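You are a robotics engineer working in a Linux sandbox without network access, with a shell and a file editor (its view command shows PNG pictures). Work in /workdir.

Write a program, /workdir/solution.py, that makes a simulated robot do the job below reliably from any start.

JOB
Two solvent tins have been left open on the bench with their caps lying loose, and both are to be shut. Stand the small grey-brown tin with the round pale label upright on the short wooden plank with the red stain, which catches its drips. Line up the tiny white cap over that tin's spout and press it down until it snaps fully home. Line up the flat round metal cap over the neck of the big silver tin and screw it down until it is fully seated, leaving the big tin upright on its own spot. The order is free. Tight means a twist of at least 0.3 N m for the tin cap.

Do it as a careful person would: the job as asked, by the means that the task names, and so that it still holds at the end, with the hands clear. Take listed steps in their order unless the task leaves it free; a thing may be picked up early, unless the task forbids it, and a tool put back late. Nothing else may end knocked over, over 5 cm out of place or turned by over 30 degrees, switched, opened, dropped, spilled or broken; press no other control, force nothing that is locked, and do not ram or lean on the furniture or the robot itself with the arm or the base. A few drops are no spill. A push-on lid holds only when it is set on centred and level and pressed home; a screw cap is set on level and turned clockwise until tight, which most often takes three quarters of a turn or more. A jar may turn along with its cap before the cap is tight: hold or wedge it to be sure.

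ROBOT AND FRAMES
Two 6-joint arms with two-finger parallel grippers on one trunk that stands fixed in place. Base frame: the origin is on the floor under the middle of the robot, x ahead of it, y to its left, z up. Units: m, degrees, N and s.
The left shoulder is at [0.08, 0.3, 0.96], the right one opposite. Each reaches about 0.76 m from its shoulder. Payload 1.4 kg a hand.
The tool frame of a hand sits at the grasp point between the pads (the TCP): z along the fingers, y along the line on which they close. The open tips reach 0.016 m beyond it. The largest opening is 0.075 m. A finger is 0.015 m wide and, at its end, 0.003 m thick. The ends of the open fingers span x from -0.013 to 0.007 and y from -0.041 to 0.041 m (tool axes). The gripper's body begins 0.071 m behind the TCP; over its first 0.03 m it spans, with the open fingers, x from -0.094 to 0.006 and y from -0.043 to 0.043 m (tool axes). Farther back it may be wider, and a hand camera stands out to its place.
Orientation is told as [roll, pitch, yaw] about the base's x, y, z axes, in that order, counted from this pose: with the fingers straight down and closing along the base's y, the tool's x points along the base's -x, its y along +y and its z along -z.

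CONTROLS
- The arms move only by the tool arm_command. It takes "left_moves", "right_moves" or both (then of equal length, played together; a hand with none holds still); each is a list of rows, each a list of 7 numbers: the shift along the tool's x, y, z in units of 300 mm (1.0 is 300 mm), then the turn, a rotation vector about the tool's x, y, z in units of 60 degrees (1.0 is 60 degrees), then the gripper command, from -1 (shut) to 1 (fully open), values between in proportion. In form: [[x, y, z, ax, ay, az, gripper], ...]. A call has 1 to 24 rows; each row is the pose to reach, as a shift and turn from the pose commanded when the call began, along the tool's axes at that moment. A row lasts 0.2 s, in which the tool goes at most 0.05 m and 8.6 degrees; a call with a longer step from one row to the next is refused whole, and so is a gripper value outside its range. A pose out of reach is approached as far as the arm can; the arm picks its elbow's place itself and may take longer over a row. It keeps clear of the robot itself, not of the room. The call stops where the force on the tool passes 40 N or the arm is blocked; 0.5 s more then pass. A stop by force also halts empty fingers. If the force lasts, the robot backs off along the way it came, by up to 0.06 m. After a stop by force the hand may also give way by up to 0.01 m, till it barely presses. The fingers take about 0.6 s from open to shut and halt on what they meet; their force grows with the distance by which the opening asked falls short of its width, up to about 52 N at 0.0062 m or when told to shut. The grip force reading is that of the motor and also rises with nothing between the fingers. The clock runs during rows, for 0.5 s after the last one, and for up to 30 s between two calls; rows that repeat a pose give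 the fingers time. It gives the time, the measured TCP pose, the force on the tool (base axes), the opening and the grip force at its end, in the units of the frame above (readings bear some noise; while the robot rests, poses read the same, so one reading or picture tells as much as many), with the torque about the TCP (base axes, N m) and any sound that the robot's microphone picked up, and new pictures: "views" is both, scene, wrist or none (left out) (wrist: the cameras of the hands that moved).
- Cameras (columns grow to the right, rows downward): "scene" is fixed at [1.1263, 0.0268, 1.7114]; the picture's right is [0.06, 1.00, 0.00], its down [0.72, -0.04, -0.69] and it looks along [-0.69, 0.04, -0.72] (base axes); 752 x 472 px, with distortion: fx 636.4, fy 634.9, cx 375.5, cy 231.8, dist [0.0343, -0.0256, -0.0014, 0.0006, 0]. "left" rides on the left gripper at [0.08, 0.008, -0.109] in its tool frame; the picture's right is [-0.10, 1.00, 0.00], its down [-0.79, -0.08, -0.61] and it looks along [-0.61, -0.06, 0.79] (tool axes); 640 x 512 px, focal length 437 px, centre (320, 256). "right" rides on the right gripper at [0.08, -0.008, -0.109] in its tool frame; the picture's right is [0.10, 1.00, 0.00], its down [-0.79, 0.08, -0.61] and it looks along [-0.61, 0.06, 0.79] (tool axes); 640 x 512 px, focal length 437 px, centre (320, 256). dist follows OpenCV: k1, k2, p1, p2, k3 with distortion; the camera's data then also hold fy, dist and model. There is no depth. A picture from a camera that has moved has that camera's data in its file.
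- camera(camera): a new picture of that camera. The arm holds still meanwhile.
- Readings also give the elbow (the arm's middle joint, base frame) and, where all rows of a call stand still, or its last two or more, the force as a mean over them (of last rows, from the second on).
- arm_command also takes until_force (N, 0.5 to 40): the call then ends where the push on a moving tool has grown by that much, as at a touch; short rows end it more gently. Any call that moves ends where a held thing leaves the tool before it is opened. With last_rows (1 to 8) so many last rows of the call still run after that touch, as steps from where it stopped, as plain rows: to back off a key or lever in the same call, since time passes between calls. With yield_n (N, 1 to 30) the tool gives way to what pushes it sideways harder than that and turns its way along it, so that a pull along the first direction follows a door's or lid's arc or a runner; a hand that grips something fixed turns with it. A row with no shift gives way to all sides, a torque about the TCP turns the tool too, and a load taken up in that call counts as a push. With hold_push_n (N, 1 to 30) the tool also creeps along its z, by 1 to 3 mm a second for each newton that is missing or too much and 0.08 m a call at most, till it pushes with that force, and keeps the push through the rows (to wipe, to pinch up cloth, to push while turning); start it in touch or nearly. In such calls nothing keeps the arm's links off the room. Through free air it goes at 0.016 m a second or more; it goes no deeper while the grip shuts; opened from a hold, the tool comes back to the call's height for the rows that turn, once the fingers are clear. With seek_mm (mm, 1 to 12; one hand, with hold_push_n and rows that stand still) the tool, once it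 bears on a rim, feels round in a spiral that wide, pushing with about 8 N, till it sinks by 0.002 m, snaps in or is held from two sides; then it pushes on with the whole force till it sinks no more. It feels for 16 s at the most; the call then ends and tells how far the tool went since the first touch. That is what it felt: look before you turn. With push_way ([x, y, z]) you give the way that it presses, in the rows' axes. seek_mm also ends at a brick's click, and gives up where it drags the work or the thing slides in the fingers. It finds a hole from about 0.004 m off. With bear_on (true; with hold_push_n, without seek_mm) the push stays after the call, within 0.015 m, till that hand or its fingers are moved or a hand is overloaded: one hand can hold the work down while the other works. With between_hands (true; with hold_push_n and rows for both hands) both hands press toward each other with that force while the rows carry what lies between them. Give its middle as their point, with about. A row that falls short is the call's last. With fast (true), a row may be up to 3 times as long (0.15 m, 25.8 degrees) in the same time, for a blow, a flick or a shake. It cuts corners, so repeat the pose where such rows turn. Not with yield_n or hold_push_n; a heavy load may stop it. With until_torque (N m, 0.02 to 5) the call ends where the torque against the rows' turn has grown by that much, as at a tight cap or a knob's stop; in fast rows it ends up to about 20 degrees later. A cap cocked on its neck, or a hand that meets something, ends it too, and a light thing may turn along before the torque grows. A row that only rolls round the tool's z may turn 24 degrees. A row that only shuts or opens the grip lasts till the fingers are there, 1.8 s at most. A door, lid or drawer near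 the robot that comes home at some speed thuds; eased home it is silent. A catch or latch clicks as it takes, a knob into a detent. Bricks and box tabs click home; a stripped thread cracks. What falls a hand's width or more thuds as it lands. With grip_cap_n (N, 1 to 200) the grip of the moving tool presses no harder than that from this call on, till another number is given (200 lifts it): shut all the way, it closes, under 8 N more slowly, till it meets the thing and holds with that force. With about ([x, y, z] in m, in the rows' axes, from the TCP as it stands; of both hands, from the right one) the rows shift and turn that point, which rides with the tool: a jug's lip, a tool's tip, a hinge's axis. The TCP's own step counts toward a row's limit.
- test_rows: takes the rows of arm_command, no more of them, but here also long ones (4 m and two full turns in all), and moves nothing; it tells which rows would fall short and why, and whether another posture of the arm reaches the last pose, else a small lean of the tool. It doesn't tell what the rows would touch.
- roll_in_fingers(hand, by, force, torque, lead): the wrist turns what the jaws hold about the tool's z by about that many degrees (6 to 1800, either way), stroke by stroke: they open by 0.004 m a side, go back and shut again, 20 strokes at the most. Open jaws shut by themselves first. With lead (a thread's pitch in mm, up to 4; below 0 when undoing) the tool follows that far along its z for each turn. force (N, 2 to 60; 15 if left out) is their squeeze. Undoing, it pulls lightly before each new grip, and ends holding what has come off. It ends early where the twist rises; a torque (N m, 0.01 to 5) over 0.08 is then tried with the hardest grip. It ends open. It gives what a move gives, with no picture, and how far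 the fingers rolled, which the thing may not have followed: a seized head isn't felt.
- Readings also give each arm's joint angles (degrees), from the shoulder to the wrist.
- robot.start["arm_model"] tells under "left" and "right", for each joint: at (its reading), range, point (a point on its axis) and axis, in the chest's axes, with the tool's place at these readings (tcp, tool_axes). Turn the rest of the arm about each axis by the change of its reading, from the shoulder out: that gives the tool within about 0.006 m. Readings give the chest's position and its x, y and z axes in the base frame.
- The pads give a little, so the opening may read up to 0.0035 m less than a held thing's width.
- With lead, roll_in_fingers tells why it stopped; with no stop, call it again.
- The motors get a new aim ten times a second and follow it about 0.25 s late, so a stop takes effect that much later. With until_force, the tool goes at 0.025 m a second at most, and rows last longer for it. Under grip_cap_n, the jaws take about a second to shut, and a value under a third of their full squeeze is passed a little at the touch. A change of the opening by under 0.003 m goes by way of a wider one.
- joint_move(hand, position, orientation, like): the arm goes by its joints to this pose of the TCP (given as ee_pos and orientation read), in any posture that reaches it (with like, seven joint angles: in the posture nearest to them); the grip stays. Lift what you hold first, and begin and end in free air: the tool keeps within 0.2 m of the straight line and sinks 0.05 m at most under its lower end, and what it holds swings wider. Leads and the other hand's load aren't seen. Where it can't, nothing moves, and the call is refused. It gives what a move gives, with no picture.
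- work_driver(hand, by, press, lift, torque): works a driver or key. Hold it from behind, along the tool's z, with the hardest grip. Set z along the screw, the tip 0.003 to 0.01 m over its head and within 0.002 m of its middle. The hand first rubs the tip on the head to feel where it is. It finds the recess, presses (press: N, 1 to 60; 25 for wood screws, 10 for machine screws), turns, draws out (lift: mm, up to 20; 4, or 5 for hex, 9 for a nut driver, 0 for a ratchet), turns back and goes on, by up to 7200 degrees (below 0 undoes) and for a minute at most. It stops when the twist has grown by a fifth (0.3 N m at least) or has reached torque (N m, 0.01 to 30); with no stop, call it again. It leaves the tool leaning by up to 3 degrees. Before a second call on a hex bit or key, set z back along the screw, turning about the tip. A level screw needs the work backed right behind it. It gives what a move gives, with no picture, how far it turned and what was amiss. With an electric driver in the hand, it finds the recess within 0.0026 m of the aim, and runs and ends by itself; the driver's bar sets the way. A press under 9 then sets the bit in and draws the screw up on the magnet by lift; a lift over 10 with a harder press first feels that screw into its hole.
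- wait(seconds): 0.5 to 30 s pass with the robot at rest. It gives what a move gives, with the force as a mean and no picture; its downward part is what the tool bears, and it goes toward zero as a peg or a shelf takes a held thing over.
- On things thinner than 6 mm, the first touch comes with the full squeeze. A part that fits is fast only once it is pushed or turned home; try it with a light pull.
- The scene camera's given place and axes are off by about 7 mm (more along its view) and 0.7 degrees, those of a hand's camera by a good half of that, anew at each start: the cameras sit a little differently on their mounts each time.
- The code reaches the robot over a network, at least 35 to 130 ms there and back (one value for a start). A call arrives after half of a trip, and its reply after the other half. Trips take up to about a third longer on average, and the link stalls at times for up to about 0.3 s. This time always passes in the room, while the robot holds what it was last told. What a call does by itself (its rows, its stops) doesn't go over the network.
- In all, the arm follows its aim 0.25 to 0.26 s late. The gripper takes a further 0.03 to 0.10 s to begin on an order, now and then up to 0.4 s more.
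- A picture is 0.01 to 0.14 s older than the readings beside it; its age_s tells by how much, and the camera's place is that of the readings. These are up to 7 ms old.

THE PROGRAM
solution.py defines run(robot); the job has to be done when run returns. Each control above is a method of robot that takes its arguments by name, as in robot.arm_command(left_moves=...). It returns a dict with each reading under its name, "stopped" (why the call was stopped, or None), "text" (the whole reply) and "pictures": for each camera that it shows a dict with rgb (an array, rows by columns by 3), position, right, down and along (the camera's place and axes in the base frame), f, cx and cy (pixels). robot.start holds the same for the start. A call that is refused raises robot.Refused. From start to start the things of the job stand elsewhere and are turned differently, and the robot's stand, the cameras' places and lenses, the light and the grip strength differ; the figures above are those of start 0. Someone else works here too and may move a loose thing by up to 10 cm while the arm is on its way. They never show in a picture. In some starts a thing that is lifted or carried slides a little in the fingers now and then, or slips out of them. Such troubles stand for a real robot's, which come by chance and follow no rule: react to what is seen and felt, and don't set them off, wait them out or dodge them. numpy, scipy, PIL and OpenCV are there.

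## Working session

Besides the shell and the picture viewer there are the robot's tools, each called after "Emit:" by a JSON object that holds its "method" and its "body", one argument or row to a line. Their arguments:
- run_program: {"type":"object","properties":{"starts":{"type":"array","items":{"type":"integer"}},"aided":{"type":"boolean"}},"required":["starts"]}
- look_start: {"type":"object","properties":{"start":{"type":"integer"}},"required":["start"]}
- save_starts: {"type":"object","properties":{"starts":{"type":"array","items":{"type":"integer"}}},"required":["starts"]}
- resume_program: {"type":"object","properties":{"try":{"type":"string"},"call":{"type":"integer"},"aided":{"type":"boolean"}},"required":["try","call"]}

Start 0 reads:
t: 0.0
left_ee_pos: [0.3952, 0.2999, 0.889]
left_orientation: [-0.3, 0.4, -0.2]
left_contact_force: [-0.7, -0.1, -0.4]
left_wrist_torque: [0.0, -0.02, 0.02]
left_grip_width: 0.075
left_grip_force: 0.0
left_joint angles: [-0.1, 26.4, 0.0, 92.8, 61.1, 89.7, -0.3]
left_elbow: [0.2008, 0.3001, 1.1958]
right_ee_pos: [0.3977, -0.3009, 0.8842]
right_orientation: [-0.4, -0.1, 0.3]
right_contact_force: [-0.9, -0.6, -0.1]
right_wrist_torque: [0.01, -0.01, -0.02]
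right_grip_width: 0.0749
right_grip_force: 0.1
right_joint angles: [0.1, 26.8, 0.0, 93.3, 59.8, 90.4, -0.2]
right_elbow: [0.1994, -0.2992, 1.1942]
chest position: [0.0001, 0.0001, 0.9601]
chest axes: [[1.0, 0.0, 0.0], [0.0, 1.0, 0.0], [0.0, 0.0, 1.0]]
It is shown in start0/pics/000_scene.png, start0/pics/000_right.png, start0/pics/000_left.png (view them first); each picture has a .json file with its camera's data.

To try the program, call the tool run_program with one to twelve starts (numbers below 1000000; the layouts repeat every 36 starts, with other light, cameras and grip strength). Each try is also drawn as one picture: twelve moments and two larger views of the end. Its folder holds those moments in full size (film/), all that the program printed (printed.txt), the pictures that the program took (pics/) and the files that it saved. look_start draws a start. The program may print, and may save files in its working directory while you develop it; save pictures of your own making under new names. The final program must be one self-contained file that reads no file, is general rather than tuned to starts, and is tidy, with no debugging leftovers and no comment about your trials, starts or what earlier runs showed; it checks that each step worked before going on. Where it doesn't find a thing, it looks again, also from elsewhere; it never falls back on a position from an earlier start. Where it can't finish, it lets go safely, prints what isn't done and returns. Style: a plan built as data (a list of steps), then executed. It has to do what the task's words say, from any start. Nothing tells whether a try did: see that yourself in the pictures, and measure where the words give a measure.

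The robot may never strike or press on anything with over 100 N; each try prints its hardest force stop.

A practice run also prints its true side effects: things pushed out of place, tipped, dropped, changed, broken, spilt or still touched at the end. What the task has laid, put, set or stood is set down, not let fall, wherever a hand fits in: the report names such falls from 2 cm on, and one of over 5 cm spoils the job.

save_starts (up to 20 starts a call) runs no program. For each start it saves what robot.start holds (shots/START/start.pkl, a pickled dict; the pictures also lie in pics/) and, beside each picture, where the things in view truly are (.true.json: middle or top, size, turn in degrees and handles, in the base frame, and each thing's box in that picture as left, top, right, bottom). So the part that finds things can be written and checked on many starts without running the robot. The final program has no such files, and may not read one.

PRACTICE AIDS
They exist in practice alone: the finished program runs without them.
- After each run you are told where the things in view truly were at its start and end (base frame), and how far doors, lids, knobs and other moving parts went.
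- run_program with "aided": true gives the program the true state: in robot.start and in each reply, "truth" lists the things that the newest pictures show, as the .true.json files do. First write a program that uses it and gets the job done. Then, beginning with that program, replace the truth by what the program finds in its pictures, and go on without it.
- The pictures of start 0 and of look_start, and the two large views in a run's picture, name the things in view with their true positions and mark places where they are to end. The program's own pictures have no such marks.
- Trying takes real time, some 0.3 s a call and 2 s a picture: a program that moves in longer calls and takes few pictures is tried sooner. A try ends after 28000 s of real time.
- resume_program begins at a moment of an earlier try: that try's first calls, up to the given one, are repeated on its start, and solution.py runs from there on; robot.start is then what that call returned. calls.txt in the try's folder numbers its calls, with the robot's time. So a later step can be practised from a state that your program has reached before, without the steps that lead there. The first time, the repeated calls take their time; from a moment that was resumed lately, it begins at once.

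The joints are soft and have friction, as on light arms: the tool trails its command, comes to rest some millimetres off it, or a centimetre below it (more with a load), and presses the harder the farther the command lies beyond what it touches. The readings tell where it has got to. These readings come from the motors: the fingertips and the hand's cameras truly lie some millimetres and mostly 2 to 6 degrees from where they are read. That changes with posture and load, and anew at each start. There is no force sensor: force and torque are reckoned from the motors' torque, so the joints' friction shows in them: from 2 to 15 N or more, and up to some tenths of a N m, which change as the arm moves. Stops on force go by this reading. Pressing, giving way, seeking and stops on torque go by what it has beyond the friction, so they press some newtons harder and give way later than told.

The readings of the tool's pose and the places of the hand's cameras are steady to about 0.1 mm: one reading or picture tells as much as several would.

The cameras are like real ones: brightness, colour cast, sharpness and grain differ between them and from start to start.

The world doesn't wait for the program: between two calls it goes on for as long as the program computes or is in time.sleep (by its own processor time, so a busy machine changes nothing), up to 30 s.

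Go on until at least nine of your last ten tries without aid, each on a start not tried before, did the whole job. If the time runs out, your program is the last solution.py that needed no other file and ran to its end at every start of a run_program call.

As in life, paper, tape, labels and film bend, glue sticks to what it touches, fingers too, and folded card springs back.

```bash
cd /workdir; ls -laR . | head -50; cat start0/pics/*.json; nproc; free -g; python3 -c "import cv2, scipy, numpy, sys; print(cv2.__version__, scipy.__version__, numpy.__version__, sys.version)"
```

```text
.:
total 16
drwxr-xr-x  4 agent agent 4096 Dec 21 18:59 .
drwxr-xr-x 22 root  root  4096 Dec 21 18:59 ..
drwxr-xr-x  2 agent agent 4096 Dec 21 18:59 pics
drwxr-xr-x  3 agent agent 4096 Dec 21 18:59 start0

./pics:
total 8
drwxr-xr-x 2 agent agent 4096 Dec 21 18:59 .
drwxr-xr-x 4 agent agent 4096 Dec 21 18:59 ..

./start0:
total 12
drwxr-xr-x 3 agent agent 4096 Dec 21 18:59 .
drwxr-xr-x 4 agent agent 4096 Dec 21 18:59 ..
drwxr-xr-x 2 agent agent 4096 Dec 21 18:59 pics

./start0/pics:
total 1220
drwxr-xr-x 2 agent agent   4096 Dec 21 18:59 .
drwxr-xr-x 3 agent agent   4096 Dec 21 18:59 ..
-rw-r--r-- 1 agent agent    197 Jan  1  1970 000_left.json
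-rw-r--r-- 1 agent agent 358510 Jan  1  1970 000_left.png
-rw-r--r-- 1 agent agent    198 Jan  1  1970 000_right.json
-rw-r--r-- 1 agent agent 383122 Jan  1  1970 000_right.png
-rw-r--r-- 1 agent agent    276 Jan  1  1970 000_scene.json
-rw-r--r-- 1 agent agent 479542 Jan  1  1970 000_scene.png
{"position": [0.3153, 0.308, 0.9989], "right": [0.103, 0.9946, -0.0068], "down": [0.7905, -0.0777, 0.6075], "along": [0.6037, -0.068, -0.7943], "f": 437.3, "cx": 320.0, "cy": 256.0, "age_s": 0.105}{"position": [0.317, -0.3087, 0.9927], "right": [-0.1018, 0.9948, -0.0094], "down": [0.7852, 0.0862, 0.6132], "along": [0.6108, 0.055, -0.7899], "f": 437.3, "cx": 320.0, "cy": 256.0, "age_s": 0.101}{"position": [1.1263, 0.0268, 1.7114], "right": [0.0604, 0.9982, 0.0], "down": [0.7219, -0.0437, -0.6906], "along": [-0.6893, 0.0417, -0.7232], "f": 636.4, "cx": 375.5, "cy": 231.8, "fy": 634.9, "dist": [0.0343, -0.0256, -0.0014, 0.0006, 0], "model": "radial", "age_s": 0.103}2
               total        used        free      shared  buff/cache   available
Mem:               3           0           3           0           0           3
Swap:              0           0           0
4.12.0 1.16.1 2.3.5 3.13.15 (main, Aug  5 2026, 12:25:43) [GCC 15.3.0]
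```

View /workdir/start0/pics/000_scene.png

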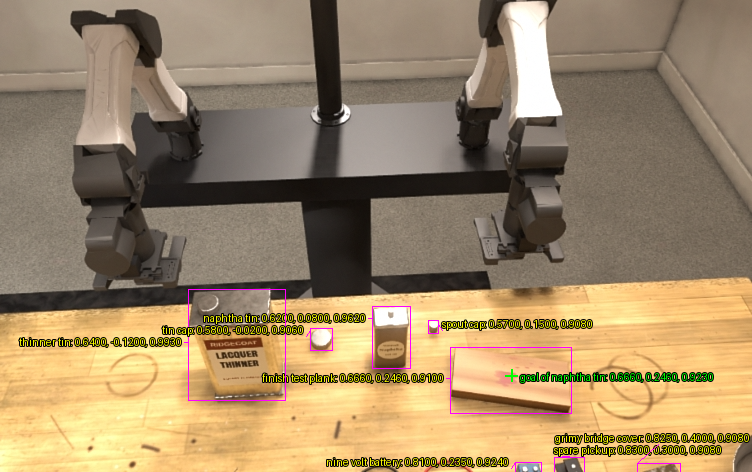

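View /workdir/start0/pics/000_right.png

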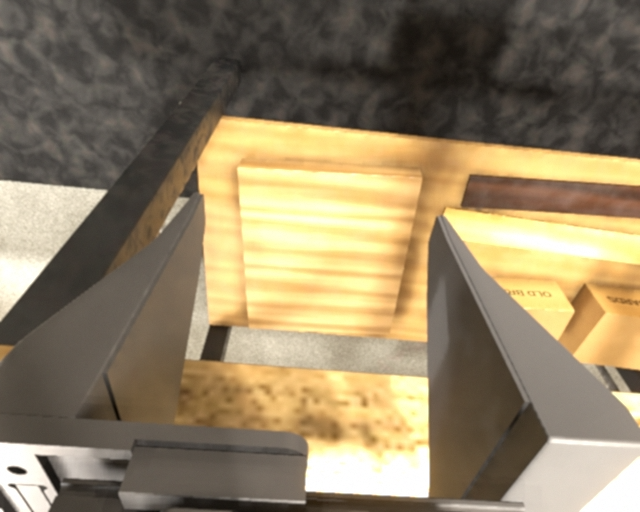

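View /workdir/start0/pics/000_left.png

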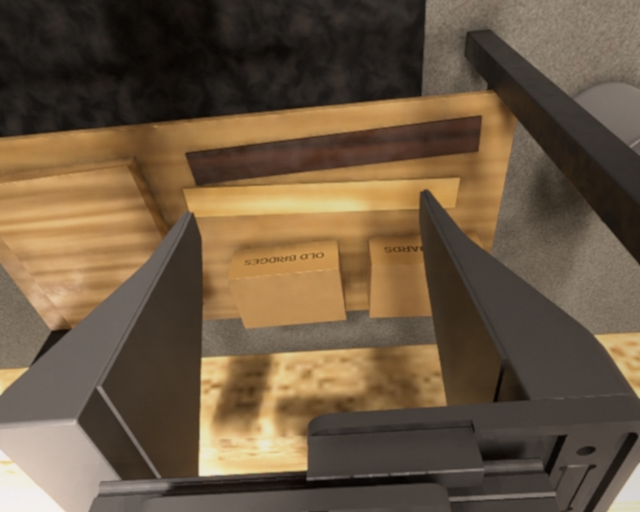

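Emit:
{"method": "save_starts", "body": {
  "starts": [0,1,2,3,4,5,6,7,8,9,10,11,12,13,14,15,16,17,18,19]
}}

```text
shots/0: start.pkl, pics/000_scene.true.json, pics/000_right.true.json, pics/000_left.true.json
shots/1: start.pkl, pics/000_scene.true.json, pics/000_right.true.json, pics/000_left.true.json
shots/2: start.pkl, pics/000_scene.true.json, pics/000_right.true.json, pics/000_left.true.json
shots/3: start.pkl, pics/000_scene.true.json, pics/000_right.true.json, pics/000_left.true.json
shots/4: start.pkl, pics/000_scene.true.json, pics/000_right.true.json, pics/000_left.true.json
shots/5: start.pkl, pics/000_scene.true.json, pics/000_right.true.json, pics/000_left.true.json
shots/6: start.pkl, pics/000_scene.true.json, pics/000_right.true.json, pics/000_left.true.json
shots/7: start.pkl, pics/000_scene.true.json, pics/000_right.true.json, pics/000_left.true.json
shots/8: start.pkl, pics/000_scene.true.json, pics/000_right.true.json, pics/000_left.true.json
shots/9: start.pkl, pics/000_scene.true.json, pics/000_right.true.json, pics/000_left.true.json
shots/10: start.pkl, pics/000_scene.true.json, pics/000_right.true.json, pics/000_left.true.json
shots/11: start.pkl, pics/000_scene.true.json, pics/000_right.true.json, pics/000_left.true.json
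shots/12: start.pkl, pics/000_scene.true.json, pics/000_right.true.json, pics/000_left.true.json
shots/13: start.pkl, pics/000_scene.true.json, pics/000_right.true.json, pics/000_left.true.json
shots/14: start.pkl, pics/000_scene.true.json, pics/000_right.true.json, pics/000_left.true.json
shots/15: start.pkl, pics/000_scene.true.json, pics/000_right.true.json, pics/000_left.true.json
shots/16: start.pkl, pics/000_scene.true.json, pics/000_right.true.json, pics/000_left.true.json
shots/17: start.pkl, pics/000_scene.true.json, pics/000_right.true.json, pics/000_left.true.json
shots/18: start.pkl, pics/000_scene.true.json, pics/000_right.true.json, pics/000_left.true.json
shots/19: start.pkl, pics/000_scene.true.json, pics/000_right.true.json, pics/000_left.true.json
```

Emit:
{"method": "look_start", "body": {
  "start": 1
}}

```text
t: 0.0
left_ee_pos: [0.3974, 0.3015, 0.8853]
left_orientation: [0.0, -0.2, 0.0]
left_contact_force: [0.6, 0.9, -0.4]
left_wrist_torque: [0.01, -0.01, 0.03]
left_grip_width: 0.0749
left_grip_force: 0.0
left_joint angles: [-0.3, 26.7, 0.0, 93.3, 59.9, 90.0, -0.3]
left_elbow: [0.1973, 0.3006, 1.1962]
right_ee_pos: [0.3977, -0.3003, 0.8844]
right_orientation: [-0.4, -0.1, 0.5]
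right_contact_force: [-0.1, -0.7, 0.0]
right_wrist_torque: [-0.01, 0.02, -0.03]
right_grip_width: 0.075
right_grip_force: 0.1
right_joint angles: [0.2, 26.8, 0.0, 93.3, 59.8, 90.4, -0.3]
right_elbow: [0.1979, -0.2987, 1.1958]
chest position: [0.0, 0.0, 0.96]
chest axes: [[1.0, 0.0, 0.0], [0.0, 1.0, 0.0], [0.0, 0.0, 1.0]]
pictures: runs/002_start1/pics/000_scene.png, runs/002_start1/pics/000_right.png, runs/002_start1/pics/000_left.png
```

Emit:
{"method": "save_starts", "body": {
  "starts": [20,21,22,23,24,25,26,27,28,29,30,31,32,33,34,35,36,37,38,39]
}}

```text
shots/20: start.pkl, pics/000_scene.true.json, pics/000_right.true.json, pics/000_left.true.json
shots/21: start.pkl, pics/000_scene.true.json, pics/000_right.true.json, pics/000_left.true.json
shots/22: start.pkl, pics/000_scene.true.json, pics/000_right.true.json, pics/000_left.true.json
shots/23: start.pkl, pics/000_scene.true.json, pics/000_right.true.json, pics/000_left.true.json
shots/24: start.pkl, pics/000_scene.true.json, pics/000_right.true.json, pics/000_left.true.json
shots/25: start.pkl, pics/000_scene.true.json, pics/000_right.true.json, pics/000_left.true.json
shots/26: start.pkl, pics/000_scene.true.json, pics/000_right.true.json, pics/000_left.true.json
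shots/27: start.pkl, pics/000_scene.true.json, pics/000_right.true.json, pics/000_left.true.json
shots/28: start.pkl, pics/000_scene.true.json, pics/000_right.true.json, pics/000_left.true.json
shots/29: start.pkl, pics/000_scene.true.json, pics/000_right.true.json, pics/000_left.true.json
shots/30: start.pkl, pics/000_scene.true.json, pics/000_right.true.json, pics/000_left.true.json
shots/31: start.pkl, pics/000_scene.true.json, pics/000_right.true.json, pics/000_left.true.json
shots/32: start.pkl, pics/000_scene.true.json, pics/000_right.true.json, pics/000_left.true.json
shots/33: start.pkl, pics/000_scene.true.json, pics/000_right.true.json, pics/000_left.true.json
shots/34: start.pkl, pics/000_scene.true.json, pics/000_right.true.json, pics/000_left.true.json
shots/35: start.pkl, pics/000_scene.true.json, pics/000_right.true.json, pics/000_left.true.json
shots/36: start.pkl, pics/000_scene.true.json, pics/000_right.true.json, pics/000_left.true.json
shots/37: start.pkl, pics/000_scene.true.json, pics/000_right.true.json, pics/000_left.true.json
shots/38: start.pkl, pics/000_scene.true.json, pics/000_right.true.json, pics/000_left.true.json
shots/39: start.pkl, pics/000_scene.true.json, pics/000_right.true.json, pics/000_left.true.json
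```

```bash
cd /workdir; cat shots/0/pics/000_scene.true.json; echo; cat shots/0/pics/000_left.true.json; echo; python3 -c "
import pickle
d=pickle.load(open('shots/0/start.pkl','rb'))
for k,v in d.items():
    if k=='pictures':
        for c,p in v.items(): print(c,{a:(b if a!='rgb' else b.shape) for a,b in p.items()})
    else: print(k,repr(v))
"
```

```text
{"time_s": 0.0, "things": [{"name": "naphtha tin", "centre": [0.62, 0.08, 0.962], "size": [0.048, 0.031, 0.125], "yaw": -90.0, "tilt": 0, "foot_top_z": [0.9, 1.025], "box": [372, 306, 410, 368]}, {"name": "finish test plank", "centre": [0.666, 0.246, 0.91], "size": [0.16, 0.07, 0.02], "yaw": -102.0, "tilt": 0, "foot_top_z": [0.9, 0.92], "box": [450, 347, 571, 413]}, {"name": "thinner tin", "centre": [0.64, -0.12, 0.993], "size": [0.096, 0.054, 0.186], "yaw": -90.0, "tilt": 0, "foot_top_z": [0.9, 1.086], "box": [188, 289, 285, 400]}, {"name": "spout cap", "centre": [0.57, 0.15, 0.908], "size": [0.013, 0.013, 0.016], "yaw": -90.0, "tilt": 0, "foot_top_z": [0.9, 0.916], "box": [428, 320, 438, 333]}, {"name": "tin cap", "centre": [0.58, -0.02, 0.906], "size": [0.031, 0.031, 0.012], "yaw": -90.0, "tilt": 0, "foot_top_z": [0.9, 0.912], "box": [310, 328, 332, 350]}, {"name": "nine volt battery", "centre": [0.81, 0.235, 0.924], "size": [0.026, 0.018, 0.048], "yaw": -90.0, "tilt": 0, "foot_top_z": [0.9, 0.948], "box": [515, 462, 541, 473]}, {"name": "spare pickup", "centre": [0.83, 0.3, 0.908], "size": [0.03, 0.092, 0.016], "yaw": -82.0, "tilt": 0, "foot_top_z": [0.9, 0.916], "box": [554, 457, 584, 473]}, {"name": "grimy bridge cover", "centre": [0.825, 0.4, 0.908], "size": [0.06, 0.04, 0.016], "yaw": -78.0, "tilt": 0, "foot_top_z": [0.9, 0.916], "box": [637, 463, 680, 474]}]}
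{"time_s": 0.0, "things": [{"name": "naphtha tin", "centre": [0.62, 0.08, 0.962], "size": [0.048, 0.031, 0.125], "yaw": -90.0, "tilt": 0, "foot_top_z": [0.9, 1.025]}, {"name": "finish test plank", "centre": [0.666, 0.246, 0.91], "size": [0.16, 0.07, 0.02], "yaw": -102.0, "tilt": 0, "foot_top_z": [0.9, 0.92]}, {"name": "thinner tin", "centre": [0.64, -0.12, 0.993], "size": [0.096, 0.054, 0.186], "yaw": -90.0, "tilt": 0, "foot_top_z": [0.9, 1.086]}, {"name": "spout cap", "centre": [0.57, 0.15, 0.908], "size": [0.013, 0.013, 0.016], "yaw": -90.0, "tilt": 0, "foot_top_z": [0.9, 0.916]}, {"name": "tin cap", "centre": [0.58, -0.02, 0.906], "size": [0.031, 0.031, 0.012], "yaw": -90.0, "tilt": 0, "foot_top_z": [0.9, 0.912]}, {"name": "nine volt battery", "centre": [0.81, 0.235, 0.924], "size": [0.026, 0.018, 0.048], "yaw": -90.0, "tilt": 0, "foot_top_z": [0.9, 0.948]}, {"name": "spare pickup", "centre": [0.83, 0.3, 0.908], "size": [0.03, 0.092, 0.016], "yaw": -82.0, "tilt": 0, "foot_top_z": [0.9, 0.916]}, {"name": "grimy bridge cover", "centre": [0.825, 0.4, 0.908], "size": [0.06, 0.04, 0.016], "yaw": -78.0, "tilt": 0, "foot_top_z": [0.9, 0.916]}]}
stopped None
text 't: 0.0\nleft_ee_pos: [0.3952, 0.2999, 0.889]\nleft_orientation: [-0.3, 0.4, -0.2]\nleft_contact_force: [-0.7, -0.1, -0.4]\nleft_wrist_torque: [0.0, -0.02, 0.02]\nleft_grip_width: 0.075\nleft_grip_force: 0.0\nleft_joint angles: [-0.1, 26.4, 0.0, 92.8, 61.1, 89.7, -0.3]\nleft_elbow: [0.2008, 0.3001, 1.1958]\nright_ee_pos: [0.3977, -0.3009, 0.8842]\nright_orientation: [-0.4, -0.1, 0.3]\nright_contact_force: [-0.9, -0.6, -0.1]\nright_wrist_torque: [0.01, -0.01, -0.02]\nright_grip_width: 0.0749\nright_grip_force: 0.1\nright_joint angles: [0.1, 26.8, 0.0, 93.3, 59.8, 90.4, -0.2]\nright_elbow: [0.1994, -0.2992, 1.1942]\nchest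 position: [0.0001, 0.0001, 0.9601]\nchest axes: [[1.0, 0.0, 0.0], [0.0, 1.0, 0.0], [0.0, 0.0, 1.0]]'
t 0.0
left_ee_pos [0.3952, 0.2999, 0.889]
left_orientation [-0.3, 0.4, -0.2]
left_contact_force [-0.7, -0.1, -0.4]
left_wrist_torque [0.0, -0.02, 0.02]
left_grip_width 0.075
left_grip_force 0.0
left_joint angles [-0.1, 26.4, 0.0, 92.8, 61.1, 89.7, -0.3]
left_elbow [0.2008, 0.3001, 1.1958]
right_ee_pos [0.3977, -0.3009, 0.8842]
right_orientation [-0.4, -0.1, 0.3]
right_contact_force [-0.9, -0.6, -0.1]
right_wrist_torque [0.01, -0.01, -0.02]
right_grip_width 0.0749
right_grip_force 0.1
right_joint angles [0.1, 26.8, 0.0, 93.3, 59.8, 90.4, -0.2]
right_elbow [0.1994, -0.2992, 1.1942]
chest position [0.0001, 0.0001, 0.9601]
chest axes [[1.0, 0.0, 0.0], [0.0, 1.0, 0.0], [0.0, 0.0, 1.0]]
scene {'position': array([1.1263, 0.0268, 1.7114]), 'right': array([0.0604, 0.9982, 0.    ]), 'down': array([ 0.7219, -0.0437, -0.6906]), 'along': array([-0.6893,  0.0417, -0.7232]), 'f': 636.4, 'cx': 375.5, 'cy': 231.8, 'fy': 634.9, 'dist': array([ 0.0343, -0.0256, -0.0014,  0.0006,  0.    ]), 'model': 'radial', 'age_s': 0.103, 'rgb': (472, 752, 3)}
right {'position': array([ 0.317 , -0.3087,  0.9927]), 'right': array([-0.1018,  0.9948, -0.0094]), 'down': array([0.7852, 0.0862, 0.6132]), 'along': array([ 0.6108,  0.055 , -0.7899]), 'f': 437.3, 'cx': 320.0, 'cy': 256.0, 'age_s': 0.101, 'rgb': (512, 640, 3)}
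left {'position': array([0.3153, 0.308 , 0.9989]), 'right': array([ 0.103 ,  0.9946, -0.0068]), 'down': array([ 0.7905, -0.0777,  0.6075]), 'along': array([ 0.6037, -0.068 , -0.7943]), 'f': 437.3, 'cx': 320.0, 'cy': 256.0, 'age_s': 0.105, 'rgb': (512, 640, 3)}
arm_model {'left': {'at': [-0.06, 26.44, 0.0, 92.8, 61.12, 89.74, -0.29], 'range': [[-148.0, 173.0], [-88.0, 118.0], [0.0, 0.0], [2.0, 175.0], [-88.0, 88.0], [2.0, 178.0], [-118.0, 118.0]], 'point': [[0.06, 0.3, -0.0409], [0.08, 0.3, 0.0], [0.08, 0.3, 0.0], [0.1976, 0.3001, 0.2364], [0.4406, 0.3004, 0.1691], [0.4797, 0.3004, 0.0948], [0.44, 0.3002, 0.0598]], 'axis': [[0.0, 0.0, -1.0], [-0.0011, 1.0, 0.0], [0.0, 0.0, 0.0], [-0.0011, 1.0, 0.0], [-0.0011, 1.0, 0.0], [1.0, 0.0011, -0.0063], [0.0063, 0.0046, 1.0]], 'slides': [False, False, False, False, False, False, False], 'tcp': [0.3951, 0.2998, -0.071], 'tool_axes': [[-1.0, 0.004, 0.0063], [0.004, 1.0, -0.0046], [-0.0063, -0.0046, -1.0]]}, 'right': {'at': [0.07, 26.81, 0.0, 93.3, 59.76, 90.42, -0.23], 'range': [[-148.0, 173.0], [-88.0, 118.0], [0.0, 0.0], [2.0, 175.0], [-88.0, 88.0], [2.0, 178.0], [-118.0, 118.0]], 'point': [[0.06, -0.3, -0.0409], [0.08, -0.2999, 0.0], [0.08, -0.2999, 0.0], [0.1991, -0.2998, 0.2356], [0.4411, -0.2995, 0.1646], [0.4808, -0.2995, 0.0907], [0.4414, -0.2998, 0.0553]], 'axis': [[0.0, 0.0, 1.0], [-0.0013, 1.0, 0.0], [0.0, 0.0, 0.0], [-0.0013, 1.0, 0.0], [-0.0013, 1.0, 0.0], [-1.0, -0.0013, -0.0023], [0.0023, -0.0073, -1.0]], 'slides': [False, False, False, False, False, False, False], 'tcp': [0.3977, -0.301, -0.0758], 'tool_axes': [[-1.0, -0.0053, -0.0023], [-0.0053, 1.0, -0.0073], [0.0023, -0.0073, -1.0]]}}
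```

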